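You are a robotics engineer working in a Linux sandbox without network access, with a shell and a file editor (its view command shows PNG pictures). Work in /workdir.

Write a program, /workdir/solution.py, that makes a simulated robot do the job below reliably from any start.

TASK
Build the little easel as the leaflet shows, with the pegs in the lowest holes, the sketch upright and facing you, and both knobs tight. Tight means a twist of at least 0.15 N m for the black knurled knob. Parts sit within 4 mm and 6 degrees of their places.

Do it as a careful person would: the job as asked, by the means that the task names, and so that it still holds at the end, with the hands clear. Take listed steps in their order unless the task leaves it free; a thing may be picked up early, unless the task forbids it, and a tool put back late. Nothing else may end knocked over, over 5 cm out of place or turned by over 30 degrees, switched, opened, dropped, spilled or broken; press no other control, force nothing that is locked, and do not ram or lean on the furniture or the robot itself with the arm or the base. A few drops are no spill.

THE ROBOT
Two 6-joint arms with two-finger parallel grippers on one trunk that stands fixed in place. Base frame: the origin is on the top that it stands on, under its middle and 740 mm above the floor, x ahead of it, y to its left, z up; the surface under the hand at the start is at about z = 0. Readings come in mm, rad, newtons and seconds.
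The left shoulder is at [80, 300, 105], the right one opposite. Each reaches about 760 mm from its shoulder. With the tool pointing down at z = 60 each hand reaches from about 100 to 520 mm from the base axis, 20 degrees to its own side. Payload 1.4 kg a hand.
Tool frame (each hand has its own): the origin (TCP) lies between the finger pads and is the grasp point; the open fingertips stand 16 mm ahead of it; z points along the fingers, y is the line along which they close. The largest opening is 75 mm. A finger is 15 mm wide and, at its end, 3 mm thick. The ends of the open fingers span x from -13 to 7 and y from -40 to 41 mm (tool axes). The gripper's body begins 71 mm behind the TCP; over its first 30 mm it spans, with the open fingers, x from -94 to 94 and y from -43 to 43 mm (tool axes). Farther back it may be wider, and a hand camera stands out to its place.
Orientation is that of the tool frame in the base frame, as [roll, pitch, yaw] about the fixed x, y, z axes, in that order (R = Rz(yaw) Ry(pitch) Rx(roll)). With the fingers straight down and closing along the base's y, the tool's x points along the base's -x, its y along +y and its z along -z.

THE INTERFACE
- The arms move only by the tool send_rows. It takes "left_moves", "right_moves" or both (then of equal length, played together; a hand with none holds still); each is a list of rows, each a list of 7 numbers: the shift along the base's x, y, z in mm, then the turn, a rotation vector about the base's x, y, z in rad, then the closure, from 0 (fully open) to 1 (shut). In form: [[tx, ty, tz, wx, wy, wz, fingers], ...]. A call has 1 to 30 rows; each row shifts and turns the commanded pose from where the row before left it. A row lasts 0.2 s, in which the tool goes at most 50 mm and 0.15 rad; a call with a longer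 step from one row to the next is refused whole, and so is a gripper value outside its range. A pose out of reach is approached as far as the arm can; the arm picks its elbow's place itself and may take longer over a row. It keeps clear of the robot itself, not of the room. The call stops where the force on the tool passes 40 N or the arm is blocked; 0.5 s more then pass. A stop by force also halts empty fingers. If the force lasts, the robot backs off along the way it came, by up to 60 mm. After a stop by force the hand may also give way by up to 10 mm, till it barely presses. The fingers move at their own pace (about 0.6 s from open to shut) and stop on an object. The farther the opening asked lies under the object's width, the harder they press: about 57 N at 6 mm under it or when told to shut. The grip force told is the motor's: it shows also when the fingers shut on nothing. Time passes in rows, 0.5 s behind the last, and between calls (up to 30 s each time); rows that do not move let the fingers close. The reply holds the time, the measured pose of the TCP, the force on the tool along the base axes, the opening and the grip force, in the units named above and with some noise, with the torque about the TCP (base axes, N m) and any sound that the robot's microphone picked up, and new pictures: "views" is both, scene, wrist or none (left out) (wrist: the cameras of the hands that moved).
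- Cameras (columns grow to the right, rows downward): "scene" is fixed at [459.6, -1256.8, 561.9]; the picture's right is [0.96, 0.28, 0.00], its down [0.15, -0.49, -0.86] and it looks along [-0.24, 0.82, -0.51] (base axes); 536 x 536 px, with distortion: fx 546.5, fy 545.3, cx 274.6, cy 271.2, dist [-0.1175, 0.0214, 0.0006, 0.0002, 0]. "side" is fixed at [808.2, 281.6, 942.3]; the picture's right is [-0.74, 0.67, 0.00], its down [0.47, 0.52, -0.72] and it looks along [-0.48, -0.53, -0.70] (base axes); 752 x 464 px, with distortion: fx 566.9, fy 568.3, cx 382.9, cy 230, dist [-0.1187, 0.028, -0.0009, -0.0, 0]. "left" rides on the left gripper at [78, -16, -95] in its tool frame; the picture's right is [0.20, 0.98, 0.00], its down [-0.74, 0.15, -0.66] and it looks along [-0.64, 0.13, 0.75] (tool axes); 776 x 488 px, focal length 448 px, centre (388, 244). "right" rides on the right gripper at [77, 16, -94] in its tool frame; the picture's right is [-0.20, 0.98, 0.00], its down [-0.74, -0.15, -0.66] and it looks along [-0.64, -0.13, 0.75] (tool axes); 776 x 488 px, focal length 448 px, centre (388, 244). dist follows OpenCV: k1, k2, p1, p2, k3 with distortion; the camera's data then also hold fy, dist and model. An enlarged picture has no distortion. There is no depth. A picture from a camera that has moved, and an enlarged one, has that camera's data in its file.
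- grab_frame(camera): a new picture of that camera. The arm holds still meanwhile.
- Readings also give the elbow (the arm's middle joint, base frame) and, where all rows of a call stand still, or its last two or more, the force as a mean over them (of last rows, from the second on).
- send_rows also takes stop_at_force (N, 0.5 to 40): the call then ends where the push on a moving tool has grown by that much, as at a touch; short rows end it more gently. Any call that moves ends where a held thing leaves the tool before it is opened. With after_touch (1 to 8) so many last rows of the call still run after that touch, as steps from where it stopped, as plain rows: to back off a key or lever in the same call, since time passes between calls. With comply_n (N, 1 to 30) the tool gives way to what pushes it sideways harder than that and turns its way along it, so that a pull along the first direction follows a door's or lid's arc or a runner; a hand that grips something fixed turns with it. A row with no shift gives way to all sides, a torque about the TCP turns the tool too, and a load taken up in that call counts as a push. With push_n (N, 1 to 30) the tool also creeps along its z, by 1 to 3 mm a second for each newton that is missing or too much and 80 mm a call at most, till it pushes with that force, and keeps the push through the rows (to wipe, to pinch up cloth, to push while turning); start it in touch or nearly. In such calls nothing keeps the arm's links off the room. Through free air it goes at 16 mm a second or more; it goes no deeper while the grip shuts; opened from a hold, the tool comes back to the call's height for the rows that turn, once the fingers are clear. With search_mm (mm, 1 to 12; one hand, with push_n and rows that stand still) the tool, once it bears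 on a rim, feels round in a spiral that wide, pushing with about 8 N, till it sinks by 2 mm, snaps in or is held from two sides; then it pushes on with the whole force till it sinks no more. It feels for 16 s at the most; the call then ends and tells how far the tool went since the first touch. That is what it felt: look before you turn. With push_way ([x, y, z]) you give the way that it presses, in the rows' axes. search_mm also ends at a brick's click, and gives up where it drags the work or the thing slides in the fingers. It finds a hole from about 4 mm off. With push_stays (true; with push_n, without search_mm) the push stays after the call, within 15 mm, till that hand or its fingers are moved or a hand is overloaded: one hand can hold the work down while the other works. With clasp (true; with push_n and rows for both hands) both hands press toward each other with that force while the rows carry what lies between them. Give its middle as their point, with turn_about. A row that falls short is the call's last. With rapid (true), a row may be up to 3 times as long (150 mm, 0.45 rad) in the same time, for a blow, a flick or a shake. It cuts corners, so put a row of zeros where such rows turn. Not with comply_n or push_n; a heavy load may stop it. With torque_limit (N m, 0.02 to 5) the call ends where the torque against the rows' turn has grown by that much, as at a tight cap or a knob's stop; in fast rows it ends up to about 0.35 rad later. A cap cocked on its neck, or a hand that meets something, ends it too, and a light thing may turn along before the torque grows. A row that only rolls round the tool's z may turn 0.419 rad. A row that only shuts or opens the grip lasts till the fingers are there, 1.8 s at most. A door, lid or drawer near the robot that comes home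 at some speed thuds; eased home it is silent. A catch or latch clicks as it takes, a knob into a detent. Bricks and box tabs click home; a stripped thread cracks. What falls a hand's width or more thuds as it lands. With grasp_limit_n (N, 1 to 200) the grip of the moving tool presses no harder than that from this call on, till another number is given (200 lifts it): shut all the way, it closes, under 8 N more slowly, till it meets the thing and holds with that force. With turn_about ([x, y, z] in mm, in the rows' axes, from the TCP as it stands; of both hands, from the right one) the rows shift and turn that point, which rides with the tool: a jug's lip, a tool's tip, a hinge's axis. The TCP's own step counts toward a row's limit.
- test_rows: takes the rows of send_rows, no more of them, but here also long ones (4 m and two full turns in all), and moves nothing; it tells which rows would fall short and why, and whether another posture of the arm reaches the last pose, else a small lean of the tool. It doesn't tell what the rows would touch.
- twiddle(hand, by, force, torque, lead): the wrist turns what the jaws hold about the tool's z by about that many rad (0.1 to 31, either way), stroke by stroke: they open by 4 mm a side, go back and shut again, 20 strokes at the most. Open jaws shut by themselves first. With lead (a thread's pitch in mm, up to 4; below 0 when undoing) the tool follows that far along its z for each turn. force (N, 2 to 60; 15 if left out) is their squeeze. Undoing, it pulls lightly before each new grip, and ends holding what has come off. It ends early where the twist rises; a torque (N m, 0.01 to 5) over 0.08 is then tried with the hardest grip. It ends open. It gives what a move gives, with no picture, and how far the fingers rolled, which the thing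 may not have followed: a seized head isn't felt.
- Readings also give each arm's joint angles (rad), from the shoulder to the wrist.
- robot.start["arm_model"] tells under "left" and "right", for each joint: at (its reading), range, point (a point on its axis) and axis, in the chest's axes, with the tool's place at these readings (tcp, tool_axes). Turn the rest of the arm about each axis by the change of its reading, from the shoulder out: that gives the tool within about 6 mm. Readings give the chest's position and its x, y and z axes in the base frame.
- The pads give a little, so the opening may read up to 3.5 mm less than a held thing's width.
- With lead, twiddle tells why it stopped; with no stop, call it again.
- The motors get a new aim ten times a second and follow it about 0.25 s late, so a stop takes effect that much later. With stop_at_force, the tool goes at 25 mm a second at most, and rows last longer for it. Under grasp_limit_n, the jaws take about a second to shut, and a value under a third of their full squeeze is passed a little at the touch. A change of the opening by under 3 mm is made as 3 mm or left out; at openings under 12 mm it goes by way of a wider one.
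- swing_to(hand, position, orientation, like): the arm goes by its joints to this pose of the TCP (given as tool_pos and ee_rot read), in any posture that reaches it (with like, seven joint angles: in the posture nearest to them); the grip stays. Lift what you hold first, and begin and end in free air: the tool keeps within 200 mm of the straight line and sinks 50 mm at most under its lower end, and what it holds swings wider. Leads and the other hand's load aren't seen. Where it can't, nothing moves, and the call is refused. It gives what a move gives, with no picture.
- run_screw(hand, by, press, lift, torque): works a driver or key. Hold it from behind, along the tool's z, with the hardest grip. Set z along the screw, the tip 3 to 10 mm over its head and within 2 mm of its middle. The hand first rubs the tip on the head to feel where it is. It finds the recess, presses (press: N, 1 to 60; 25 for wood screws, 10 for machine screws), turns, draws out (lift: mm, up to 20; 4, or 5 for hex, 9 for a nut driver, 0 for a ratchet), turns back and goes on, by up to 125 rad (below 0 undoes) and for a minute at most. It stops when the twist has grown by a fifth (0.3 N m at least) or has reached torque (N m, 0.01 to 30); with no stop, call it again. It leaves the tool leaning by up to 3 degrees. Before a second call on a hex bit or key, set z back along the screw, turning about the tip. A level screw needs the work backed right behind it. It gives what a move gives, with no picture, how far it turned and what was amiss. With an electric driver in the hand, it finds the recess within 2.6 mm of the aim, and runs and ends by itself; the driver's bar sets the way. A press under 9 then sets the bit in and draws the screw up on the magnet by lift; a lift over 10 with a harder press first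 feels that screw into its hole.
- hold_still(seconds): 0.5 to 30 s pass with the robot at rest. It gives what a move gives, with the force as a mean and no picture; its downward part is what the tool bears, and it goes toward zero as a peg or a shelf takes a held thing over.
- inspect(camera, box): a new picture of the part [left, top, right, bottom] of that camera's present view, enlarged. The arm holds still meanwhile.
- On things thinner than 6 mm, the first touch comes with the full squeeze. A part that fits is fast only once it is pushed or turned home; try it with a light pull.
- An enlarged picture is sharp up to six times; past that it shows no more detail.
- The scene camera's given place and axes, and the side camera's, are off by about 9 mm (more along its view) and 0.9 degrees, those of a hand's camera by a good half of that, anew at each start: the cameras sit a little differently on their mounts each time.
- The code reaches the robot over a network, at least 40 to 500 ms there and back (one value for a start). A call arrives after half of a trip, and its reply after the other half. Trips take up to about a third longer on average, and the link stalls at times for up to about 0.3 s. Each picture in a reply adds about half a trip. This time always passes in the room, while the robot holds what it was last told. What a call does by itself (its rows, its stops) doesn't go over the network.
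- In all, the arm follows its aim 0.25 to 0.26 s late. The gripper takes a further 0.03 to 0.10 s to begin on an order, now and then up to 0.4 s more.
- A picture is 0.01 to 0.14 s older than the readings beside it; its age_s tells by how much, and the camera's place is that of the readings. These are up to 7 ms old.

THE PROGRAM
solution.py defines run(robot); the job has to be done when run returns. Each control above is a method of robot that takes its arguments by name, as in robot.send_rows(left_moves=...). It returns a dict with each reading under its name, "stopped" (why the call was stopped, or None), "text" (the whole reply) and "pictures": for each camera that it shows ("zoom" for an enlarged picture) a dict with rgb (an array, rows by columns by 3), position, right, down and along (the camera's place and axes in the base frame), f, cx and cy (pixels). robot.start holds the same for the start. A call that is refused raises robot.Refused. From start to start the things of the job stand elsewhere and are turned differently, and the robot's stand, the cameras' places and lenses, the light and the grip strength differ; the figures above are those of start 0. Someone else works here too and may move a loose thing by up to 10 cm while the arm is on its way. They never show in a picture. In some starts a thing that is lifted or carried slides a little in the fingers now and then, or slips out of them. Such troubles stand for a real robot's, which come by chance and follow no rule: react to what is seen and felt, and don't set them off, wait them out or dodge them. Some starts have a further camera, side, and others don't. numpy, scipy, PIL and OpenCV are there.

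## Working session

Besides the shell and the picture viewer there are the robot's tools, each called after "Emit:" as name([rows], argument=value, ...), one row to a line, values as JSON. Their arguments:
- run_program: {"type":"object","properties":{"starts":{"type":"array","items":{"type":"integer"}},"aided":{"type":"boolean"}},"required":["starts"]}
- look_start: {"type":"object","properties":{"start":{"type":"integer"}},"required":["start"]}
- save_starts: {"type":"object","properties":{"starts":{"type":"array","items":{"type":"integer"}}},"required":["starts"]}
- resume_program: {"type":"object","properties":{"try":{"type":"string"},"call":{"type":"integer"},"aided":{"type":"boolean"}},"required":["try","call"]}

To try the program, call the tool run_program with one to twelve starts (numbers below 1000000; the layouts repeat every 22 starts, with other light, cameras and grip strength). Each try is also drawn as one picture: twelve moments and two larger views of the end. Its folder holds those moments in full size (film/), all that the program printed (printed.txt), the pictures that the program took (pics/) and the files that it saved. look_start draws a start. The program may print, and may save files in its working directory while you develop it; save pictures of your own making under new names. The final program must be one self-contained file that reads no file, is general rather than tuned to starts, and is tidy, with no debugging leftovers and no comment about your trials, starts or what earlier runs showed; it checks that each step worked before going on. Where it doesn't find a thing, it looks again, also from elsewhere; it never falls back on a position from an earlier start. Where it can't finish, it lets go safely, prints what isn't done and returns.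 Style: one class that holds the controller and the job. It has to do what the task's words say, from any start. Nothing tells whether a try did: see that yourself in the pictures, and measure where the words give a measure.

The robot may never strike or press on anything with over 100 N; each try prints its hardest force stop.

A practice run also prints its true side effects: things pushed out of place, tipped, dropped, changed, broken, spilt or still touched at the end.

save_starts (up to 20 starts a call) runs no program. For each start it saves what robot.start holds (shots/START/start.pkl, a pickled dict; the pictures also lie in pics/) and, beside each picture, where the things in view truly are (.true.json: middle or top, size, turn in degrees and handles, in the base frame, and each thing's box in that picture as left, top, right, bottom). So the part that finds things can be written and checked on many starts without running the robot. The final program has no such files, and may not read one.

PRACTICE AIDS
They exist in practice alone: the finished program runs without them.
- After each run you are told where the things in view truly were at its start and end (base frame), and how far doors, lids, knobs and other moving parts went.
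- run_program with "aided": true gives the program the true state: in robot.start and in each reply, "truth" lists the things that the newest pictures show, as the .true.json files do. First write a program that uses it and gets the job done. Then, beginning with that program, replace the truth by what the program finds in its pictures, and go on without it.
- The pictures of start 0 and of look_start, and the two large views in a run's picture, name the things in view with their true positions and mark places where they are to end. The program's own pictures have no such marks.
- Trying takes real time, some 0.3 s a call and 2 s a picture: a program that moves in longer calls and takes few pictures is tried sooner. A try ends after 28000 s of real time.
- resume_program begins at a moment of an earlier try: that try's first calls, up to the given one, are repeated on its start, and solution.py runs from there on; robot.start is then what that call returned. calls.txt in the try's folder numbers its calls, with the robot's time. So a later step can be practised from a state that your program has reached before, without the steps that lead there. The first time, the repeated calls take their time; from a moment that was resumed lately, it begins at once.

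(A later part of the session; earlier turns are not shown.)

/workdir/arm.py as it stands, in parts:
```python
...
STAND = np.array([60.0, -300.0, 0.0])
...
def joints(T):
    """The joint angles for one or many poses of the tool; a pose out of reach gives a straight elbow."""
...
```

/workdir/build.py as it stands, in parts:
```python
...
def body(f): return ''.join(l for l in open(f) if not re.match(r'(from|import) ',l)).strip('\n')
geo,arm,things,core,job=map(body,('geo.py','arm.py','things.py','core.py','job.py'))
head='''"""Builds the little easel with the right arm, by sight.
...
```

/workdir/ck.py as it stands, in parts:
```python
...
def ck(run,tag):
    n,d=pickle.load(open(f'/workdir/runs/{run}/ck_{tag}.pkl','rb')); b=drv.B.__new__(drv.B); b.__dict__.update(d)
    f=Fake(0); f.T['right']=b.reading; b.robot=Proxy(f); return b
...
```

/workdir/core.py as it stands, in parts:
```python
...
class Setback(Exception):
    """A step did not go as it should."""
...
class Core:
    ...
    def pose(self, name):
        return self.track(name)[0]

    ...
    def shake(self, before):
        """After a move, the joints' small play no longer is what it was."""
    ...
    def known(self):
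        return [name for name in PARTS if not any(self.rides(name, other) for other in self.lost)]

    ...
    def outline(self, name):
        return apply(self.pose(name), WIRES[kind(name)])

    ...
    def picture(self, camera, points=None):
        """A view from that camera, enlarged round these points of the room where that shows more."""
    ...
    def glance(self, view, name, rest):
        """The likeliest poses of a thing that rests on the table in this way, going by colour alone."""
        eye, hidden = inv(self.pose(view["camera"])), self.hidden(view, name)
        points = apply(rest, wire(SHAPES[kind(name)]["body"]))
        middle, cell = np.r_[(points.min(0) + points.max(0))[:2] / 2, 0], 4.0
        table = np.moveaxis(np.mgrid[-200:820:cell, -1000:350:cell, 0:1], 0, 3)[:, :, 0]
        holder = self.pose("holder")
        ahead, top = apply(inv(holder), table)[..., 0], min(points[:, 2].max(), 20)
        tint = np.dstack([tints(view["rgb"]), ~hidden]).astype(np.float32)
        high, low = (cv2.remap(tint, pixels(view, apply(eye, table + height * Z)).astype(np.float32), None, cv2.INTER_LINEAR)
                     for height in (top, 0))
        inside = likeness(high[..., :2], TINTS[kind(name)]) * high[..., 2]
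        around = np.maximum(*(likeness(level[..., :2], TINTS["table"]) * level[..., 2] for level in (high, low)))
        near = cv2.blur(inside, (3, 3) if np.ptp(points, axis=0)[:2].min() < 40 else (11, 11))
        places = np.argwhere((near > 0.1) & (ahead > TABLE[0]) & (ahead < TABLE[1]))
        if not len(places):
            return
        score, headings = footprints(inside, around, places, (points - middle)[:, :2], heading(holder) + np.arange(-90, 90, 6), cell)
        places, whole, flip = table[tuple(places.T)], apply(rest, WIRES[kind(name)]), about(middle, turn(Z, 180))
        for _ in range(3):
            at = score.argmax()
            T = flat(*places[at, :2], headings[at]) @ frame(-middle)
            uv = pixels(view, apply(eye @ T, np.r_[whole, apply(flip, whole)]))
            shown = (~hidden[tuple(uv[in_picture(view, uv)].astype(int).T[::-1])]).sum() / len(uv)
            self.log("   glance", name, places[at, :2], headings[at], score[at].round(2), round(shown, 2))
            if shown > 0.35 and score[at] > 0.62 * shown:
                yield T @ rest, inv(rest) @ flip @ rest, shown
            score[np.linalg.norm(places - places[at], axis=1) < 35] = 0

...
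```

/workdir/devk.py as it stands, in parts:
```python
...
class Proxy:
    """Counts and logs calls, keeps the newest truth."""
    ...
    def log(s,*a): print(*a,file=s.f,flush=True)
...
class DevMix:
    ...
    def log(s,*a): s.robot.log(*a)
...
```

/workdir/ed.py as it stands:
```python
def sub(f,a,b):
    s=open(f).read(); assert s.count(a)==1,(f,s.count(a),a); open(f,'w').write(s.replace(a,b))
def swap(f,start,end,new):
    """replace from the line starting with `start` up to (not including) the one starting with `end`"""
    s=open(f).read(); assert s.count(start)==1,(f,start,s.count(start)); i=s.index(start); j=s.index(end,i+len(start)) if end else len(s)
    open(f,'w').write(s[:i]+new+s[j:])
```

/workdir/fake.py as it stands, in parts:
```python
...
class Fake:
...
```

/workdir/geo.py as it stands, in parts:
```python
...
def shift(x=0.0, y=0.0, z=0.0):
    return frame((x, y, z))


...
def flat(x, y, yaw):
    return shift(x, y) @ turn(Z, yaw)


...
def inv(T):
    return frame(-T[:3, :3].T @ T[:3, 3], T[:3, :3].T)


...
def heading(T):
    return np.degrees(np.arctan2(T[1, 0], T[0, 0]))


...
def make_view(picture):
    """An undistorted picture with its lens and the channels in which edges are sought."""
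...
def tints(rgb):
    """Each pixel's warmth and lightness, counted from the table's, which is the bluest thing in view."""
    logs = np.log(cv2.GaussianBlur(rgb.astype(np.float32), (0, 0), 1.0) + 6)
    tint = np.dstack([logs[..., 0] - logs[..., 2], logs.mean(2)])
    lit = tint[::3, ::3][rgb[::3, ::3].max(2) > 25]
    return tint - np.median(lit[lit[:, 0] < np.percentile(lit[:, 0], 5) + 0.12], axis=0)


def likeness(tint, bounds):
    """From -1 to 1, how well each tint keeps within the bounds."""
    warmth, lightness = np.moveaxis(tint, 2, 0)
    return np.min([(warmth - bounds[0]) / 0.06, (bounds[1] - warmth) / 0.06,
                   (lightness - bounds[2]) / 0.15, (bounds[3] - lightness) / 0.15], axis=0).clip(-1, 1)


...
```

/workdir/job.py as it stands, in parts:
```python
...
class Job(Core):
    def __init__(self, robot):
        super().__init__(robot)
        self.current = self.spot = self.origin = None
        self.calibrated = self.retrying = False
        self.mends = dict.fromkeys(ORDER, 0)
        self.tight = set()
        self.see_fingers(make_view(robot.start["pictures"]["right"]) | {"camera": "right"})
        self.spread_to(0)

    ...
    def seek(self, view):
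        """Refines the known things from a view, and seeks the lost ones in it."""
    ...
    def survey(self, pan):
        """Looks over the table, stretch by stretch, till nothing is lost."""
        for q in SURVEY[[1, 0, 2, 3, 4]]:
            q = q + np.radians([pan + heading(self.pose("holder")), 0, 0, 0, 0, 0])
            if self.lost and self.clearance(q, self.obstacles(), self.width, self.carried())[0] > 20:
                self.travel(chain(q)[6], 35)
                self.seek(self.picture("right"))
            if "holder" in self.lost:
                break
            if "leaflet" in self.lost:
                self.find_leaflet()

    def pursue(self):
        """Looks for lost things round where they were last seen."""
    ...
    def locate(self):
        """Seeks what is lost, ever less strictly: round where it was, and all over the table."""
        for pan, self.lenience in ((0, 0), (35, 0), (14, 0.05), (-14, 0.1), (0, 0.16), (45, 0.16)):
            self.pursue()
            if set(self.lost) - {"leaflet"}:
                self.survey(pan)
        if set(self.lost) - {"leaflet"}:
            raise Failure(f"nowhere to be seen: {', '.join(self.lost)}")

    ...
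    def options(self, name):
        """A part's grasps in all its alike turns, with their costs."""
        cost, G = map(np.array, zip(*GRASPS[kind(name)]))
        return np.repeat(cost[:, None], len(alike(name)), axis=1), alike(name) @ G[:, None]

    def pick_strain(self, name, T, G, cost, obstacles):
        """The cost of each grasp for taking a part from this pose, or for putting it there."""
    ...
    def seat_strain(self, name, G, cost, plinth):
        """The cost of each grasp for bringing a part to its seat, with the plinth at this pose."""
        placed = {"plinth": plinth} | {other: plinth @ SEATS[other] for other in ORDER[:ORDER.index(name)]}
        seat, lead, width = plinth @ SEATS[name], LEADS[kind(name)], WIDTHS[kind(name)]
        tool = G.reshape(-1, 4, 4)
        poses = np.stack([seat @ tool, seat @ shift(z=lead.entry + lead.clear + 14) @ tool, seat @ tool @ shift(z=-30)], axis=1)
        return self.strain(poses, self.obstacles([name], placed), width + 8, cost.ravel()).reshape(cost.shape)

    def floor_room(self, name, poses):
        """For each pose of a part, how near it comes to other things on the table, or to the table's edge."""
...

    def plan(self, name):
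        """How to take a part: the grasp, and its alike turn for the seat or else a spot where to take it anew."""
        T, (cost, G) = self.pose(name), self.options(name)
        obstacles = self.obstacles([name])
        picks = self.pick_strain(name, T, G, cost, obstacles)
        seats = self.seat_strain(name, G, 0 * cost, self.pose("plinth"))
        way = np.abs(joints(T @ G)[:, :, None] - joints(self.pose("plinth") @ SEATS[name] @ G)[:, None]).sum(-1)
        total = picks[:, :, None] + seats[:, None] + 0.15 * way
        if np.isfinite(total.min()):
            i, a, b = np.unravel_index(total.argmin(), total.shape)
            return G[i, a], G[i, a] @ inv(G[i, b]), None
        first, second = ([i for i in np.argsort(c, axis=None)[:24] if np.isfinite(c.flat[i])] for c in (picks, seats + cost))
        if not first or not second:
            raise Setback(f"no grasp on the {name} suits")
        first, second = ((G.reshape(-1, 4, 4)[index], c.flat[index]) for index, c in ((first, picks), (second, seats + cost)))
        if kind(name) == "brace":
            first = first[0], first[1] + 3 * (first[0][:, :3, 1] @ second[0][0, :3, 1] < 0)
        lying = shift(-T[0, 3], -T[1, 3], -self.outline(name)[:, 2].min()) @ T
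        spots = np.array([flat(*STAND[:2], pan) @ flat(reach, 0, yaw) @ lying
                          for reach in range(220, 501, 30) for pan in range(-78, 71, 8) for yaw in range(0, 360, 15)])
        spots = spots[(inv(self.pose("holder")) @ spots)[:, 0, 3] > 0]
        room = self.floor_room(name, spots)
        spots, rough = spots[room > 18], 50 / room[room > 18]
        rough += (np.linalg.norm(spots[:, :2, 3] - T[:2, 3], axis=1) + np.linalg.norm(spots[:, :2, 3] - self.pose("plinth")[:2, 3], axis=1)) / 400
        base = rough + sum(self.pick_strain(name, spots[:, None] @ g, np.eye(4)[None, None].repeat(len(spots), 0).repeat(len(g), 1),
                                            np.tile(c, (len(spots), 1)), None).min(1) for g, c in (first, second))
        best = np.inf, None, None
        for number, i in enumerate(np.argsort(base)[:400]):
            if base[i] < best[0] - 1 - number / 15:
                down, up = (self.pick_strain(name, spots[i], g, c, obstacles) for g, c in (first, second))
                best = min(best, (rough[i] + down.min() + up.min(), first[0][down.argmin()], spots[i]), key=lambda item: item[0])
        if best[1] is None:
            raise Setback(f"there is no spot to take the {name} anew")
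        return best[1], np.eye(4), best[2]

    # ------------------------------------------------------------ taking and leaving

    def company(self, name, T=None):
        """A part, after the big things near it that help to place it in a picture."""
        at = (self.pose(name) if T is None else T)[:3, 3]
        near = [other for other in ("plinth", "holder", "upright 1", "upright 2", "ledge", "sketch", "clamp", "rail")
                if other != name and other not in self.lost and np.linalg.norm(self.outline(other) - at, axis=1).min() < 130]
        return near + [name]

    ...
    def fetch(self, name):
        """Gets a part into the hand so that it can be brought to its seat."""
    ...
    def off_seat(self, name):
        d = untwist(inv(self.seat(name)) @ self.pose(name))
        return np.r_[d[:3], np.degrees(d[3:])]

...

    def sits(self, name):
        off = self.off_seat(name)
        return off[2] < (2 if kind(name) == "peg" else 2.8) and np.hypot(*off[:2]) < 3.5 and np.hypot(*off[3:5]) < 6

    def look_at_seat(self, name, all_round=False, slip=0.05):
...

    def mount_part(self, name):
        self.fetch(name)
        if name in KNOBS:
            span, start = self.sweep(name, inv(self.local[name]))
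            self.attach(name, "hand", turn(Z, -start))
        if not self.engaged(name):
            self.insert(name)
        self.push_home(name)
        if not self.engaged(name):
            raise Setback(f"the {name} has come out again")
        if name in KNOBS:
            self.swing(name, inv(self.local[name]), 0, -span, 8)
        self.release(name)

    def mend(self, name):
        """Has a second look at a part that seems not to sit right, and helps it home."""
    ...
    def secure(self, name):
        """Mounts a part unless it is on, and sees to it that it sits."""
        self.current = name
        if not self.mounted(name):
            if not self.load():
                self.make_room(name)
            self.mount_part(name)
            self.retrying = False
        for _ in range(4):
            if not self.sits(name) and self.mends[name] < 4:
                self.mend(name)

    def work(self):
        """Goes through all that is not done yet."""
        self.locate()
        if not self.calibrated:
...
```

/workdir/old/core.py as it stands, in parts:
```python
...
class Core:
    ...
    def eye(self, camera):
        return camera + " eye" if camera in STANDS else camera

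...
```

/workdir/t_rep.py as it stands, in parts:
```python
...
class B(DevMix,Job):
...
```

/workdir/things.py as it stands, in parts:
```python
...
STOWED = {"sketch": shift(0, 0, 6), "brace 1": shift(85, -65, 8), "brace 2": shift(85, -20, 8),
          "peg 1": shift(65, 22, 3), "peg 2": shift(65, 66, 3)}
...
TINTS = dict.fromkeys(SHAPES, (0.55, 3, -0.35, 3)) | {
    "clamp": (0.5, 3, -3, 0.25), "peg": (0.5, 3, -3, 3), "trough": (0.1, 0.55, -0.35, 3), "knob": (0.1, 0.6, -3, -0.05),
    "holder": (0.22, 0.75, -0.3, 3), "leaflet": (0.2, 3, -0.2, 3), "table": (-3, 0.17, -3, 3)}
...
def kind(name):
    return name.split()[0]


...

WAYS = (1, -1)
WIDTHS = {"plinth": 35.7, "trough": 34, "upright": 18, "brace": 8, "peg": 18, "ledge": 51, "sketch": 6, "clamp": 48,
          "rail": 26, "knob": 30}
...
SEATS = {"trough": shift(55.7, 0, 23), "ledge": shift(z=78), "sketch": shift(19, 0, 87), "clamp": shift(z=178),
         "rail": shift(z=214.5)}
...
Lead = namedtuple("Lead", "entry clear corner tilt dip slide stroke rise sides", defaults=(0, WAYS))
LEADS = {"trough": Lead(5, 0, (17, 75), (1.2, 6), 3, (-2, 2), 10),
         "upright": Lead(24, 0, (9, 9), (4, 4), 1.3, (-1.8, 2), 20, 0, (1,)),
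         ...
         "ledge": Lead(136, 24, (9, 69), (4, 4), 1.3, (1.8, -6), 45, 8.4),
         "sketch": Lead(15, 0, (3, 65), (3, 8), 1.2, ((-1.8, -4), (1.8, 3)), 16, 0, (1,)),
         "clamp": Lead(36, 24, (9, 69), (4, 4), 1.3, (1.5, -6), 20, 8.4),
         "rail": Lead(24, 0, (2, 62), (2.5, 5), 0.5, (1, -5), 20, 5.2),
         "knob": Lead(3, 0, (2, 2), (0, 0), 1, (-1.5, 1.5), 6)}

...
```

```bash
cd /workdir && cat ed.py && cat > e1.py <<'EOF'
from ed import sub, swap
sub('geo.py', '''    """Each pixel's warmth and lightness, counted from the table's, which is the bluest thing in view."""''',
 '''    """Each pixel's warmth, its lightness, and its warmth if overexposure hides some of it.

    All are counted from the table's, which is the bluest thing in view."""''')
sub('geo.py', '''    return tint - np.median(lit[lit[:, 0] < np.percentile(lit[:, 0], 5) + 0.12], axis=0)
''', '''    tint -= np.median(lit[lit[:, 0] < np.percentile(lit[:, 0], 5) + 0.12], axis=0)
    return np.dstack([tint, tint[..., 0] + 0.25 * (rgb[..., 0] >= 248)])
''')
sub('geo.py', '''def likeness(tint, bounds):
    """From -1 to 1, how well each tint keeps within the bounds."""
    warmth, lightness = np.moveaxis(tint, 2, 0)
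    return np.min([(warmth - bounds[0]) / 0.06, (bounds[1] - warmth) / 0.06,
                   (lightness - bounds[2]) / 0.15, (bounds[3] - lightness) / 0.15], axis=0).clip(-1, 1)''',
'''def likeness(tint, bounds, leeway=0.0):
    """From -1 to 1, how well each tint keeps within the bounds, widened by a leeway."""
    warmth, lightness, most = np.moveaxis(tint[..., :3], 2, 0)
    return np.min([(most - bounds[0] * (1 - leeway)) / 0.06, (bounds[1] * (1 + leeway) - warmth) / 0.06,
                   (lightness - bounds[2] + leeway) / 0.15, (bounds[3] + leeway - lightness) / 0.15], axis=0).clip(-1, 1)''')
sub('core.py', '''        inside = likeness(high[..., :2], TINTS[kind(name)]) * high[..., 2]
        around = np.maximum(*(likeness(level[..., :2], TINTS["table"]) * level[..., 2] for level in (high, low)))''',
'''        inside = likeness(high, TINTS[kind(name)], 2 * self.lenience) * high[..., 3]
        around = np.maximum(*(likeness(level, TINTS["table"]) * level[..., 3] for level in (high, low)))''')
sub('job.py', '''                self.seek(self.picture("right"))
            if "holder" in self.lost:
                break
            if "leaflet" in self.lost:''', '''                self.seek(self.picture("right"))
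            if "holder" in self.lost:
                self.pursue()
            if "holder" in self.lost:
                break
            if "leaflet" in self.lost:''')
sub('job.py', '''((0, 0), (35, 0), (14, 0.05), (-14, 0.1), (0, 0.16), (45, 0.16))''', '''((0, 0), (35, 0), (0, 0.05), (14, 0.05), (-14, 0.1), (0, 0.16), (45, 0.16))''')
# settled small parts
sub('job.py', '''        self.tight = set()
''', '''        self.tight, self.settled = set(), set()
''')
sub('job.py', '''    def sits(self, name):
        off = self.off_seat(name)
''', '''    def sits(self, name):
        """Whether a part is home. A small one that was seen there may seem further off once later parts hide it."""
        off = self.off_seat(name) / (4 if name in self.settled else 1)
''')
sub('job.py', '''    def mount_part(self, name):
        self.fetch(name)
''', '''    def mount_part(self, name):
        self.settled.discard(name)
        self.fetch(name)
''')
sub('job.py', '''                self.mend(name)

    def work(self):''', '''                self.mend(name)
        if self.sits(name) and kind(name) in ("trough", "brace", "peg"):
            self.settled.add(name)

    def work(self):''')
# leads
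sub('things.py', '''Lead(5, 0, (17, 75), (1.2, 6), 3, (-2, 2), 10)''', '''Lead(5, 0, (17, 75), (2.2, 8), 1.5, ((-2.5, -3), (2.5, 3)), 10)''')
sub('things.py', '''((-1.8, -4), (1.8, 3))''', '''((-0.5, -4), (3.5, 3))''')
sub('things.py', '''Lead(3, 0, (2, 2), (0, 0), 1, (-1.5, 1.5), 6)''', '''Lead(3, 0, (2, 2), (4.5, 4.5), 0.6, (1.2, -2.5), 6)''')
# regrasp
swap('job.py', '    def plan(self, name):', '    # ------------------------------------------------------------ taking and leaving', '''    def plan(self, name):
        """How to take a part: the grasp, and its alike turn for the seat or else a spot where to take it anew."""
        T, (cost, G) = self.pose(name), self.options(name)
        picks = self.pick_strain(name, T, G, cost, self.obstacles([name]))
        seats = self.seat_strain(name, G, 0 * cost, self.pose("plinth"))
        way = np.abs(joints(T @ G)[:, :, None] - joints(self.pose("plinth") @ SEATS[name] @ G)[:, None]).sum(-1)
        total = picks[:, :, None] + seats[:, None] + 0.15 * way
        if np.isfinite(total.min()):
            i, a, b = np.unravel_index(total.argmin(), total.shape)
            return G[i, a], G[i, a] @ inv(G[i, b]), None
        if np.isinf(picks.min() + seats.min()):
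            raise Setback(f"no grasp on the {name} suits")
        G, spot = self.regrasp(name, cheapest(G, picks), cheapest(G, seats + cost))
        return G, np.eye(4), spot

    def regrasp(self, name, first, second):
        """One of the first grasps, and a spot where to leave the part for one of the second, or else in easy reach."""
        T, obstacles = self.pose(name), self.obstacles([name])
        if kind(name) == "brace":
            first = first[0], first[1] + 3 * (first[0][:, :3, 1] @ second[0][0, :3, 1] < 0)
        lying = shift(-T[0, 3], -T[1, 3], -self.outline(name)[:, 2].min()) @ T
        spots = np.array([flat(*STAND[:2], pan) @ flat(reach, 0, yaw) @ lying
                          for reach in range(220, 501, 30) for pan in range(-78, 71, 8) for yaw in range(0, 360, 15)])
        spots = spots[(inv(self.pose("holder")) @ spots)[:, 0, 3] > 0]
        room = self.floor_room(name, spots)
        spots, rough = spots[room > 12], 50 / (room[room > 12] - 6)
        reach, *ways = (np.linalg.norm(spots[:, :2, 3] - point[:2], axis=1)
                        for point in (STAND, T[:, 3], self.pose("plinth")[:, 3]))
        rough, interim = rough + sum(ways) / 400, 30 + np.abs(reach - 340) / 15
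        down, up = (self.pick_strain(name, np.eye(4), spots[:, None] @ G, np.tile(cost, (len(spots), 1)), None).min(1)
                    for G, cost in (first, second))
        base, best = rough + down + np.minimum(up, interim), (np.inf, None, None)
        for number, i in enumerate(np.argsort(base)[:400]):
            if base[i] < best[0] - 1 - number / 30:
                down, up = (self.pick_strain(name, spots[i], G, cost, obstacles) for G, cost in (first, second))
                best = min(best, (rough[i] + down.min() + min(up.min(), interim[i]), first[0][down.argmin()], spots[i]),
                           key=lambda item: item[0])
        if best[1] is None:
            raise Setback(f"there is no spot to take the {name} anew")
        self.log("regrasp", name, round(best[0], 1), best[2][:2, 3], round(heading(best[2])))
        return best[1:]

''')
sub('things.py', '''WAYS = (1, -1)
''', '''def cheapest(G, cost):
    """The cheapest grasps and their costs, for both ways round that the hand can be."""
    G, cost = G.reshape(-1, 4, 4), cost.ravel()
    order = np.argsort(cost)[:np.isfinite(cost).sum()]
    same = G[order, :3, 1] @ G[order[0], :3, 1] > 0
    chosen = np.r_[order[same][:18], order[~same][:14]]
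    return G[chosen], cost[chosen]


WAYS = (1, -1)
''')
EOF
python3 e1.py && cat ck.py && cat t_rep.py && cat fkall.sh && ls runs | tail -12
```

```text
def sub(f,a,b):
    s=open(f).read(); assert s.count(a)==1,(f,s.count(a),a); open(f,'w').write(s.replace(a,b))
def swap(f,start,end,new):
    """replace from the line starting with `start` up to (not including) the one starting with `end`"""
    s=open(f).read(); assert s.count(start)==1,(f,start,s.count(start)); i=s.index(start); j=s.index(end,i+len(start)) if end else len(s)
    open(f,'w').write(s[:i]+new+s[j:])
import sys; args=sys.argv[1:]; sys.argv=sys.argv[:1]
from fake import *
import drv
from job import *
os.chdir('/tmp/fk')
def ck(run,tag):
    n,d=pickle.load(open(f'/workdir/runs/{run}/ck_{tag}.pkl','rb')); b=drv.B.__new__(drv.B); b.__dict__.update(d)
    f=Fake(0); f.T['right']=b.reading; b.robot=Proxy(f); return b
def raw(run):
    out={}
    with open(f'/workdir/runs/{run}/raw.pkl','rb') as f:
        while f.peek(1): r=pickle.load(f); out[r[0]]=r[1:]
    return out
def reading(r): return frame(r['right_tool_pos'],Rotation.from_euler('xyz',r['right_ee_rot']).as_matrix())
def nearest(b,q,skip,width):
    out=[]
    F=chain(q)
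    for n in PARTS:
        if n in skip or b.rides(n,'hand'): continue
        sol=moved(SHAPES[kind(n)]['solids'],b.pose(n))
        for i,(link,side,_,pts) in enumerate(ARM):
            P=apply(F[link],pts+Y*side*width/2); d=min((s[:,:3]@P.T-s[:,3:]).max(0).min() for s in sol); out.append((round(d,1),n,i))
    return sorted(out)[:4]
from fake import *
from job import *
import glob,json
class B(DevMix,Job):
    def trace(s,view,name,found):
        if V and found['pieces']: print('   see',name,round(found['share'],2),found['pieces'],round(found['odds'],1))
def picture(f):
    p=json.load(open(f[:-3]+'json')); p['rgb']=cv2.imread(f)[:,:,::-1]; return p
def report(b,f,when):
    TP=true_poses(f.start['truth']); out=[]; H=TP['holder']@inv(b.pose('holder')) if 'holder' not in b.lost else np.eye(4)
    for n in PARTS:
        if n in STOWED: continue
        if n in b.lost: out.append(n+' MISSING'); continue
        if n=='leaflet': out.append(f'leaf@{when[n]} {b.pose(n)[:2,3].round()} {heading(b.pose(n)):.0f}'); continue
        T=b.pose(n); c=[P for m,P in TP.items() if kind(m)==kind(n)]; P=min(c,key=lambda P:gap(P,T)[0])
        a=min(gap(P@A,T)[1] for A in alike(n)); out.append(f'{n[:2]}@{when[n]} {gap(P,T)[0]:.0f}/{a:.0f}')
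    return out
os.makedirs('/tmp/fk',exist_ok=True); os.chdir('/tmp/fk')
V=len(sys.argv)==3
if __name__=='__main__':
  for k in sys.argv[2:]:
    f=Fake(int(k)); b=B(Proxy(f)); t0=time.time(); when={}
    if V: b.log=lambda *a: None if a[0].strip()=='glance' and a[4]<.45 else print(*a)
    b.see_fingers(make_view(f.start['pictures']['right'])|{'camera':'right'}); b.width=0
    for i,fn in enumerate(sorted(glob.glob(f'/workdir/runs/{sys.argv[1]}_start{k}/pics/*_right.png'))):
        if '/000_' in fn: continue
        if V: print('VIEW',i,fn[-13:])
        v=make_view(picture(fn))|{'camera':'right'}; before=b.reading; b.reading=v['pose']@inv(b.mount); b.shake(before)
        b.seek(v)
        for n in b.known(): when.setdefault(n,i)
        if not b.lost or i>=int(os.environ.get('N',9)): break
    print(k,'%.0fs'%(time.time()-t0),*report(b,f,when),flush=True)
#!/bin/bash
cd /workdir; a=""; b=""; i=0
for k in "$@"; do if (( i++ % 2 )); then a="$a $k"; else b="$b $k"; fi; done
(python3 fk2.py $a > /tmp/a.txt 2>&1 & python3 fk2.py $b > /tmp/b.txt 2>&1; wait); cat /tmp/a.txt /tmp/b.txt | grep -v "^calls\|is built"
025_start30
026_start0
026_start1
027_start25
028_start44
028_start46
028_start55
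028_start59
029_start66
029_start68
029_start77
029_start81
```

```bash
cd /workdir && export OMP_NUM_THREADS=1 && ls shots | tr '\n' ' '; cat > t_81.py <<'EOF'
from ck import *
b=ck('029_start81','peg2'); b.log=print
t=time.time(); r=b.plan('ledge'); print(r[0].round(2), r[2].round(1), time.time()-t)
EOF
(python3 t_81.py 2>&1 | tail -15) & 
sed -n 1,40p fake.py; wait
```

```text
0 1 10 11 12 13 14 15 16 17 18 19 2 20 21 22 23 24 25 26 27 28 29 3 30 31 32 33 34 35 36 37 38 39 4 5 6 7 8 9 """Kinematics-only stand-in for the robot, to test planning code offline."""
from devk import *
class Fake:
    class Refused(Exception): pass
    def __init__(s,k):
        import json
        s.start=pickle.load(open(f'/workdir/shots/{k}/start.pkl','rb')); th={}
        for c in('scene','side','right','left'):
            f=f'/workdir/shots/{k}/pics/000_{c}.true.json'
            if os.path.exists(f):
                for t in json.load(open(f))['things']: th[t['name'],tuple(t['centre'])]=t
        s.start['truth']=list(th.values()); s.r={k:v for k,v in s.start.items() if k not in('pictures','truth')}; s.r['text']=''
        s.T={h:frame(s.r[h+'_tool_pos'],Rotation.from_euler('xyz',s.r[h+'_ee_rot']).as_matrix()) for h in ['right']}; s.rows=0; s.pics=0
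    def send_rows(s,**kw):
        for h in ['right']:
            rows=kw.get(h+'_moves',[]); assert len(rows)<=30
            for r in rows:
                assert np.linalg.norm(r[:3])<=50 and np.linalg.norm(r[3:6])<=.15,r
                s.T[h]=frame(s.T[h][:3,3]+r[:3],rot(r[3:6])@s.T[h][:3,:3]); s.r[h+'_gripper_width']=75*(1-r[6]); s.rows+=1
            s.r[h+'_tool_pos']=s.T[h][:3,3].round(1).tolist(); s.r[h+'_ee_rot']=Rotation.from_matrix(s.T[h][:3,:3]).as_euler('xyz').tolist()
        return dict(s.r)
    def grab_frame(s,camera,name=None):
        p=dict(s.start['pictures'][camera]); s.pics+=1
        if camera=='right':
            C=s.T[camera]@MOUNT; p.update(position=C[:3,3],right=C[:3,0],down=C[:3,1],along=C[:3,2],rgb=np.full_like(p['rgb'],100))
        return {'pictures':{name or camera:p},'stopped':None,'text':''}
    def inspect(s,camera,box): return s.grab_frame(camera,'zoom')
if __name__=='__main__':
    import solution
    os.makedirs('/tmp/fk',exist_ok=True); os.chdir('/tmp/fk')
    for k in sys.argv[1:]:
        f=Fake(int(k)); t=time.time(); solution.run(f); print('start',k,'rows',f.rows,'pics',f.pics,'cpu %.0f'%(time.time()-t))
regrasp ledge 11.9 [ 448.12 -396.77] -45
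[[ 0.   1.   0.   9.5]
 [ 1.   0.   0.   1. ]
 [ 0.   0.  -1.  21. ]
 [ 0.   0.   0.   1. ]] [[   0.7    0.7    0.   448.1]
 [  -0.7    0.7   -0.  -396.8]
 [  -0.     0.     1.     0.1]
 [   0.     0.     0.     1. ]] 3.352569818496704
```

```bash
cd /workdir && cat fk2.py; cat devk.py; cat build.py; cat drv.py
```

```text
"""Offline run with perfect seeing and gripping."""
from fake import *
import job,drv,traceback
J=job.Job
TRUTH=pickle.load(open('/workdir/truth.pkl','rb'))
J.study=lambda s,view,names:{n:1 for n in names}
J.orient=lambda s,v:None
J.find_leaflet=lambda s:None
J.sight_easel=lambda s:True
def shut(s,name,w): s.grip(w)
J.shut=shut
def locate(s):
    if s.lost:
        s.robot.last_truth=TRUTH[int(k)%22]; s.from_truth(); assert list(s.lost)==['leaflet'],s.lost; s.lost.clear(); H=s.pose('holder'); s.lay('leaflet',H@flat(-240,-625,0) if abs(heading(H))<20 else flat(295,-582,45),5,2)
J.locate=locate
def stroke(s,name,G,start,end,pace,old=J.stroke):
    s.spread_to(30); s.spread_to=lambda w:None
    try: old(s,name,G,start,end,pace)
    finally: del s.spread_to
    return s.off_seat(name)[2]<-6.4
J.stroke=stroke
DevMix.check=lambda s,n=None:None
DevMix.save=lambda s,t:s.log('CK',t,s.robot._r.rows,s.robot._r.pics,'%.0f'%(time.time()-s.robot.t0))
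for k in sys.argv[1:]:
    os.makedirs(f'/tmp/fk/{k}',exist_ok=True); os.chdir(f'/tmp/fk/{k}')
    f=Fake(int(k)); t=time.time(); drv.LIMIT=500; drv.run(f)
    print('start',k,'rows',f.rows,'pics',f.pics,'cpu %.0f'%(time.time()-t),flush=True)
import sys,os,pickle,signal,time,copy
from core import *
from show import draw
np.set_printoptions(precision=2,suppress=True,linewidth=200)
def watchdog(sec):
    def h(*a): print('WATCHDOG'); raise SystemExit('watchdog')
    signal.signal(signal.SIGALRM,h); signal.alarm(sec)
class Proxy:
    """Counts and logs calls, keeps the newest truth."""
    def __init__(s,robot,n=0):
        s._r=robot; s.start=robot.start; s.Refused=robot.Refused; s.n=n; s.last_truth=[]; s.t0=time.time(); s.time=robot.start.get('time_s',0)
        s.f=open('log.txt','w'); s.raw=open('raw.pkl','wb'); s.spent={}; s.take(robot.start)
    def take(s,r):
        if r.get('truth'): s.last_truth=r['truth']
    def log(s,*a): print(*a,file=s.f,flush=True)
    def __getattr__(s,name):
        fn=getattr(s._r,name)
        def call(**kw):
            t0=time.time(); r=fn(**kw); s.n+=1; s.take(r); s.time=r.get('time_s',s.time); s.last=r; s.spent[name]=s.spent.get(name,0)+time.time()-t0
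            pickle.dump((s.n,name,kw,{k:v for k,v in r.items() if k not in('pictures','truth','text')}),s.raw); s.raw.flush()
            if name=='send_rows':
                for h in ['right']:
                    if h+'_moves' in kw:
                        m=np.array(kw[h+'_moves']); o={k:(np.round(v,2).tolist() if not isinstance(v,(str,bool)) else v) for k,v in kw.items() if 'moves' not in k}
                        s.log(f'#{s.n} t{s.time:.0f} {h[0]} {len(m)}r',m[:,:3].sum(0).round(1),np.degrees(m[:,3:6].sum(0)).round(1),'c%.2f'%m[-1,6],o or '','->',np.array(r[h+'_tool_pos']),'F',np.array(r[h+'_force']),'T',np.array(r[h+'_ft_torque']),'w',r[h+'_gripper_width'],'g',r[h+'_grasp_force'],r['stopped'] or '')
                extra=[l for l in r['text'].split('\n') if not l.startswith(('left_','right_','time_s','chest','left joints','right joints')) and l.strip()]
                if extra: s.log('   TEXT',' | '.join(extra)[:400])
            else: s.log(f'#{s.n}',name,kw)
            return r
        return call
TRUE={'easel plinth':'plinth','easel upright':'upright','easel brace':'brace','ledge peg':'peg','dust trough':'trough','easel ledge':'ledge','cornfield sketch':'sketch','dark clamp bar':'clamp','easel top rail':'rail','black knurled knob':'knob'}
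def centre(k):
    w=WIRES[k]; c=(w.min(0)+w.max(0))/2
    if k=='plinth': c[2]=14
    return c
def true_poses(things):
    out={};cnt={}
    for t in things:
        k=TRUE.get(t['name'])
        if k in(None,'brace','peg'): continue
        c=t['centre']; T=flat(c[0],c[1],t['yaw']-90)
        if k=='upright': T=T@LYING
        else: T=T@shift(-centre(k)[0])
        if k=='sketch': k='holder'
        if k in('upright','knob'): cnt[k]=cnt.get(k,0)+1; k=f'{k} {cnt[k]}'
        out[k]=T
    return out
class DevMix:
    def trace(s,view,name,found):
        T=s.relation(view['camera'],name)[0]; k=kind(name)
        d=untwist(inv(T@frame(centre(k)))@found['pose']@frame(centre(k)))
        s.robot.log(f"   see {view['camera']} {name}: share {found['share']:.2f} n {found['pieces']} odds {found.get('odds',0):.1f} d",d[:3].round(1),np.degrees(d[3:]).round(1))
        os.makedirs('obs',exist_ok=True)
        if 'im' not in view: view['im']=view['rgb'].copy(); view['id']=f"{s.robot.n:04d}_{view['camera']}"; cv2.imwrite(f"obs/{view['id']}.png",view['rgb'][:,:,::-1])
        H=s.relation(view['camera'],name)[1]
        with open('obs/obs.pkl','ab') as f: pickle.dump(dict(id=view['id'],f=view['f'],centre=view['centre'],pose=view['pose'],name=name,guess=T,cover=H@s.cover@H.T,found=found,parent=s.parent[name],screens=[p.astype('f4') for p in s.screens(view['camera'],[name])]),f)
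        draw(view,[(SHAPES[k],found['pose'],s.screens(view['camera'],[name]))],view['im'],(255,0,0) if found['share']>.55 else (255,255,0))
        os.makedirs('ov',exist_ok=True); cv2.imwrite(f"ov/{s.robot.n:04d}_{view['camera']}.jpg",view['im'][:,:,::-1])
    def log(s,*a): s.robot.log(*a)
    def say(s,*a): print(*a); s.robot.log('==',*a)
    def from_truth(s):
        for k,T in true_poses(s.robot.last_truth).items(): s.believe(k,None,T,spread([3,3,.3],[.1,.1,2])); s.lost.pop(k)
    def check(s,names=None):
        """true places in the true plinth's frame, and the estimates' errors there"""
        out=[]; P=s.pose('plinth'); pl=[t for t in s.robot.last_truth if t['name']=='easel plinth']
        Q=true_poses(pl)['plinth'] if pl else P
        for n in names or s.known():
            k=kind(n); c=apply(s.pose(n),centre(k)); ts=[t for t in s.robot.last_truth if TRUE.get(t['name'])==k]
            if ts:
                t=min(ts,key=lambda t:np.linalg.norm(c-t['centre'])); loc=apply(inv(Q),t['centre'])
                out.append(f"{n} err{(c-t['centre']).round(1)}" if n=='plinth' else f"{n} TRUE{loc.round(1)} err{(apply(inv(P),c)-loc).round(1)} yaw{wrap(t['yaw']-90-heading(Q)):.0f} tilt{t['tilt']}")
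        s.say('; '.join(out))
    def save(s,tag):
        d={k:v for k,v in s.__dict__.items() if k!='robot'}
        pickle.dump((s.robot.n,d),open(f'ck_{tag}.pkl','wb')); s.say(f'CK {tag} call {s.robot.n} t {s.robot.time:.0f} real {time.time()-s.robot.t0:.0f} '+' '.join(f'{k[:4]} {v:.0f}' for k,v in s.robot.spent.items()))
    @classmethod
    def restore(cls,robot,path):
        n,d=pickle.load(open(path,'rb')); s=cls.__new__(cls); s.__dict__.update(d); s.robot=Proxy(robot,n); s.note(robot.start); return s

def observations(run):
    out=[];views={}
    with open(f'{run}/obs/obs.pkl','rb') as f:
        while f.peek(1): out.append(pickle.load(f)|{'run':run})
    return out
def view_of(o):
    C=o['pose']; return make_view(dict(rgb=cv2.imread(f"{o['run']}/obs/{o['id']}.png")[:,:,::-1],f=o['f'],cx=o['centre'][0]+.5,cy=o['centre'][1]+.5,position=C[:3,3],right=C[:3,0],down=C[:3,1],along=C[:3,2]))
"""python3 build.py [dev [RESUME]] -> solution.py"""
import re,sys
dev='dev' in sys.argv
def body(f): return ''.join(l for l in open(f) if not re.match(r'(from|import) ',l)).strip('\n')
geo,arm,things,core,job=map(body,('geo.py','arm.py','things.py','core.py','job.py'))
head='''"""Builds the little easel with the right arm, by sight.

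Every part is found by fitting its edges to the pictures, and one Kalman filter keeps the parts, the cameras and the
arm's own errors in step. The parts go on in the leaflet's order, each led in corner first and checked once it is let
go. Then the knobs are turned till they resist, and the easel is swivelled to face the robot.
"""
from collections import namedtuple
from contextlib import suppress
from itertools import pairwise, product

import cv2
import numpy as np
from scipy.spatial import ConvexHull
from scipy.spatial.transform import Rotation
'''
m=re.match(r'class Job\(Core\):\n    def __init__\(self, robot\):\n        super\(\).__init__\(robot\)\n(.*?\n)\n',job,re.S)
mark='\n    # ------------------------------------------------------------ what is where'
core=core.replace('class Core:\n','class EaselBuilder:\n    """Sees, plans and moves; run() does the whole job."""\n\n').replace(mark,m.group(1)+mark)
text=head+'\n'+geo+'\n\n\n'+arm+'\n\n\n'+things+'\n\n\n# ---------------------------------------------------------------- the controller and the job\n\n'+core+'\n\n'+job[m.end():]+'\n'
if dev:
    show=open('show.py').read(); show=show[show.index('def draw'):show.index('def rectify')]
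    drv=body('drv.py').replace('DevMix,Job','DevMix,EaselBuilder').replace('Job.','EaselBuilder.').replace('job.print=tell',"globals()['tell']=tell")
    text=re.sub(r'(?<![a-z_])print\(','tell(',text)
    if len(sys.argv)>2: drv=drv.replace('RESUME=None',f'RESUME={sys.argv[2]!r}')
    text+='\nimport sys,os,pickle,signal,time,copy,traceback,builtins\n'+show+body('devk.py')+'\n'+drv+'\n'
else:
    text=''.join(l for l in text.splitlines(True) if not re.match(r'\s*self\.(log|trace)\(',l))
    text+='\n\ndef run(robot):\n    EaselBuilder(robot).run()\n'
open('solution.py','w').write(text); compile(text,'solution.py','exec'); print(len(text.splitlines()),'lines')
import sys,glob,traceback; sys.path.insert(0,'/workdir')
from devk import *
from job import *
import job
LIMIT=5400; STOP=os.environ.get("STOP"); RESUME=None
class Done(BaseException): pass
class B(DevMix,Job):
    def say(s,*a): s.robot.log('==',*a)
    def calibrate(s):
        s.log('FOUND',s.known()); s.save('survey'); Job.calibrate(s); s.log('FIXED',s.fixed); s.check(); s.save('cal')
    def secure(s,name):
        new=not s.mounted(name)
        if new: s.log('STEP',name)
        Job.secure(s,name)
        if new: s.log('OFF',name,s.off_seat(name)); s.check([name]); s.save(name.replace(' ',''))
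        if name==STOP: raise Done
    def face_robot(s):
        new=s.askew(s.pose('plinth'))>=ASKEW
        if new: s.log('STEP face')
        Job.face_robot(s)
        if new: s.check(['plinth']); s.save('face%d'%len(s.tight))
    def tighten(s,name):
        s.log('STEP tighten',name); Job.tighten(s,name); s.check([name]); s.save('tight'+name[-1])
    def recover(s):
        s.log('RECOVER'); s.fails=getattr(s,'fails',0)+1
        if s.fails>5: raise Done
        Job.recover(s)
def run(robot):
    watchdog(LIMIT)
    if RESUME and robot.start.get('time_s',0)>1:
        b=B.restore(robot,RESUME)
    else: b=B(Proxy(robot))
    def tell(*a):
        e=sys.exc_info()[1]; where=[x.name for x in traceback.extract_tb(e.__traceback__)][2:] if e else ''
        print(f'#{b.robot.n}',*a,*where); b.log('SAY',*a,where)
    job.print=tell
    try: b.run()
    except Done: pass
    b.check(); print('calls',b.robot.n,'t %.0f'%b.robot.time,'real %.0f'%(time.time()-b.robot.t0))
```

```bash
cd /workdir && export OMP_NUM_THREADS=1 && cat > t_77.py <<'EOF'
import sys; run,k=sys.argv[1:3]; sys.argv=sys.argv[:1]
from t_rep import *
f=Fake(int(k)%22); b=B(Proxy(f)); t0=time.time(); when={}
b.log=lambda *a: None
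b.width=0
for i,fn in enumerate(sorted(glob.glob(f'/workdir/runs/{run}_start{k}/pics/*_right.png'))):
    if '/000_' in fn: continue
    p=picture(fn); b.lens['right']={x:y for x,y in p.items() if x!='rgb'}|{'size':p['rgb'].shape}
    v=make_view(p)|{'camera':'right'}; before=b.reading; b.reading=v['pose']@inv(b.mount); b.shake(before)
    b.seek(v)
    for n in b.known(): when.setdefault(n,i)
    if set(b.lost)<={'leaflet'} or i>=9: break
print(k,'%.0fs'%(time.time()-t0),{n:w for n,w in when.items() if n not in STOWED},b.lost,flush=True)
EOF
(python3 t_77.py 029 77; python3 t_77.py 029 66) & (python3 t_77.py 029 81; python3 t_77.py 029 68); wait
```

```text
77 9s {'holder': 6, 'knob 1': 6, 'knob 2': 6, 'plinth': 7, 'upright 1': 7} {'leaflet': None, 'ledge': None, 'clamp': None, 'upright 2': None, 'rail': None, 'trough': None}
81 17s {'holder': 1, 'plinth': 1, 'knob 1': 1, 'knob 2': 1, 'upright 1': 4, 'ledge': 6, 'rail': 6, 'clamp': 7} {'leaflet': None, 'upright 2': array([ 336.1 , -380.19,    9.  ]), 'trough': array([ 472.45, -172.  ,    8.01])}
66 16s {'holder': 1, 'knob 1': 1, 'plinth': 3, 'knob 2': 3, 'upright 1': 4, 'trough': 5, 'clamp': 6, 'upright 2': 6, 'rail': 8} {'leaflet': None, 'ledge': None}
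68 13s {'holder': 1, 'plinth': 1, 'knob 1': 1, 'knob 2': 3, 'upright 1': 4, 'upright 2': 5, 'rail': 5, 'trough': 5, 'clamp': 6} {'leaflet': None, 'ledge': array([ 183.63, -594.04,   13.97])}
```

Emit:
look_start(start=4)

```text
time_s: 0.0
left_tool_pos: [399.7, 296.6, 130.1]
left_ee_rot: [-3.133, 0.009, -3.132]
left_force: [-0.6, -0.8, -0.7]
left_ft_torque: [-0.04, -0.01, 0.0]
left_gripper_width: 75.0
left_grasp_force: 0.1
left_joint angles: [0.002, 0.435, 0.0, 1.272, 1.426, 1.562, 0.012]
left_elbow: [191.0, 299.1, 345.1]
right_tool_pos: [398.7, -303.5, 130.4]
right_ee_rot: [3.134, 0.007, 3.131]
right_force: [-0.2, -0.2, 0.1]
right_ft_torque: [-0.02, 0.03, -0.02]
right_gripper_width: 75.0
right_grasp_force: 0.1
right_joint angles: [-0.01, 0.436, 0.0, 1.269, 1.429, 1.564, -0.002]
right_elbow: [189.9, -302.0, 343.9]
chest position: [-0.6, -0.6, 105.0]
chest axes: [[1.0, -0.0012, 0.0], [0.0012, 1.0, 0.0], [0.0, 0.0, 1.0]]
pictures: runs/030_start4/pics/000_scene.png, runs/030_start4/pics/000_right.png, runs/030_start4/pics/000_left.png, runs/030_start4/pics/000_side.png
```

```bash
cd /workdir && export OMP_NUM_THREADS=1 && sed -i 's/or i>=9: break/or i>=45: break/' t_77.py && ls runs/029_start77/pics/*_right.png | wc -l; (python3 t_77.py 029 77) & (python3 t_77.py 029 81; python3 t_77.py 029 68); wait; grep -v "see \|glance" runs/029_start77/log.txt | head -60 | cut -c1-200
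```

```text
35
77 29s {'holder': 6, 'knob 1': 6, 'knob 2': 6, 'plinth': 7, 'upright 1': 7, 'trough': 11, 'ledge': 13, 'clamp': 13, 'rail': 15, 'upright 2': 21} {'leaflet': None}
81 66s {'holder': 1, 'plinth': 1, 'knob 1': 1, 'knob 2': 1, 'upright 1': 4, 'ledge': 6, 'rail': 6, 'clamp': 7, 'trough': 14} {'leaflet': None, 'upright 2': array([ 336.1 , -380.19,    9.  ])}
68 67s {'holder': 1, 'plinth': 1, 'knob 1': 1, 'knob 2': 3, 'upright 1': 4, 'upright 2': 5, 'rail': 5, 'trough': 5, 'clamp': 6} {'leaflet': None, 'ledge': array([ 183.63, -594.04,   13.97])}
#1 t5 r 22r [-48.7 103.6 239.3] [ 70.7   9.5 -86.2] c1.00  -> [ 352.3 -194.   367.7] F [-1.9  2.2 -2.4] T [-0.11 -0.03 -0.02] w 0.0 g 46.0 
#2 grab_frame {'camera': 'right'}
   body holder 0.81 59
   ways [0.46 0.89] 1.0
#3 t9 r 12r [-103.8  120.8 -170. ] [-11.7   6.   55.6] c1.00  -> [248.5 -71.8 201.8] F [-4.  -1.  -1.3] T [ 0.05  0.   -0.05] w 0.0 g 46.5 
#4 grab_frame {'camera': 'right'}
   body holder 0.86 57
   ways [0.38 0.96] 0.82
   body ledge 0.88 26
   ways [0.42 0.51] 0.58
   body ledge 0.77 26
   ways [0.35 0.51] 0.52
   body upright 1 0.55 38
   body upright 1 0.42 45
   body upright 1 0.43 47
   body upright 2 0.55 38
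   body upright 2 0.42 45
   body upright 2 0.43 47
   body rail 0.64 36
   ways [0.57 0.57] 0.57
   body rail 0.59 41
   body trough 0.17 42
   body trough 0.19 42
   body trough 0.18 39
   body knob 1 0.92 24
   ways [0.94 0.94] 1.0
   body knob 2 0.88 24
   ways [0.91 0.91] 1.0
#5 t16 r 7r [-15.8  29.1 172.8] [ 14.4  -0.3 -18.3] c1.00  -> [230.  -44.8 369.4] F [ 1.5 -1.1 -1.6] T [-0.1  -0.03  0.03] w 0.0 g 45.7 
#6 grab_frame {'camera': 'right'}
   orient ['holder', 'knob 1', 'knob 2', 'sketch', 'brace 1', 'brace 2', 'peg 1', 'peg 2'] 1.0 59 1.4
#7 grab_frame {'camera': 'scene'}
#8 grab_frame {'camera': 'side'}
#9 grab_frame {'camera': 'right'}
   leaflet side [ -66.77 -630.61] 1.36 1.0
#10 t25 r 11r [  89.8 -153.6   40.8] [-18.2 -24.9 -43.6] c1.00  -> [ 319.3 -196.1  410.8] F [-0.4  1.5 -3.6] T [0.02 0.12 0.04] w 0.0 g 46.3 
#11 grab_frame {'camera': 'right'}
   orient ['holder', 'knob 1', 'knob 2', 'brace 1', 'brace 2'] 0.92 123 1.1
   body plinth 1.0 61
   ways [0.56 1.  ] 0.99
   body trough 0.38 24
#12 t30 r 7r [ 48.5 -42.3 -58.8] [17.2 16.3 -4.3] c1.00  -> [ 369.2 -239.9  354. ] F [0.1 0.5 2.1] T [-0.05  0.09  0.01] w 0.0 g 46.0 
#13 grab_frame {'camera': 'right'}
   orient ['holder', 'plinth', 'knob 1', 'knob 2', 'sketch', 'brace 1', 'brace 2', 'peg 1', 'peg 2'] 0.96 285 1.1
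#14 t35 r 9r [ -46.2 -139.5   65.7] [-20.3 -12.9 -30.5] c1.00  -> [ 323.1 -378.   419.8] F [ 0.7 -0.4  3.5] T [ 0.1  -0.03  0.  ] w 0.0 g 46.3 
#15 grab_frame {'camera': 'right'}
   body upright 1 0.97 58
   ways [0.67 0.98] 1.0
   body trough 0.74 50
   ways [0.72 0.72] 1.0
   body trough 0.47 47
   body trough 0.45 53
#16 t42 r 13r [ -4.9 249.7 -43.2] [24.  13.5 56.6] c1.00  -> [ 319.7 -130.5  376.5] F [ 2.  -1.8  2.7] T [-0.11 -0.04 -0.03] w 0.0 g 45.9 
#17 grab_frame {'camera': 'right'}
   orient ['holder', 'plinth', 'knob 1', 'knob 2', 'sketch', 'brace 1', 'brace 2', 'peg 1', 'peg 2'] 0.95 173 1.1
#18 t46 r 8r [-99.1  58.7  35.5] [-15.5 -23.1  11.9] c1.00  -> [219.  -69.4 413.1] F [ 0.2 -1.2 -1.7] T [ 0.03 -0.05  0.03] w 0.0 g 46.3 
#19 grab_frame {'camera': 'right'}
   orient ['holder', 'plinth', 'knob 1', 'knob 2', 'sketch', 'brace 1', 'brace 2', 'peg 1', 'peg 2'] 0.98 286 1.7
#20 t52 r 12r [ 120.2 -230.6    0.2] [ -0.5  -0.4 -55.6] c1.00  -> [ 338.6 -300.9  409.5] F [ 1.6 -0.3  5.2] T [ 0.03  0.13 -0.04] w 0.0 g 46.5 
#21 grab_frame {'camera': 'right'}
```

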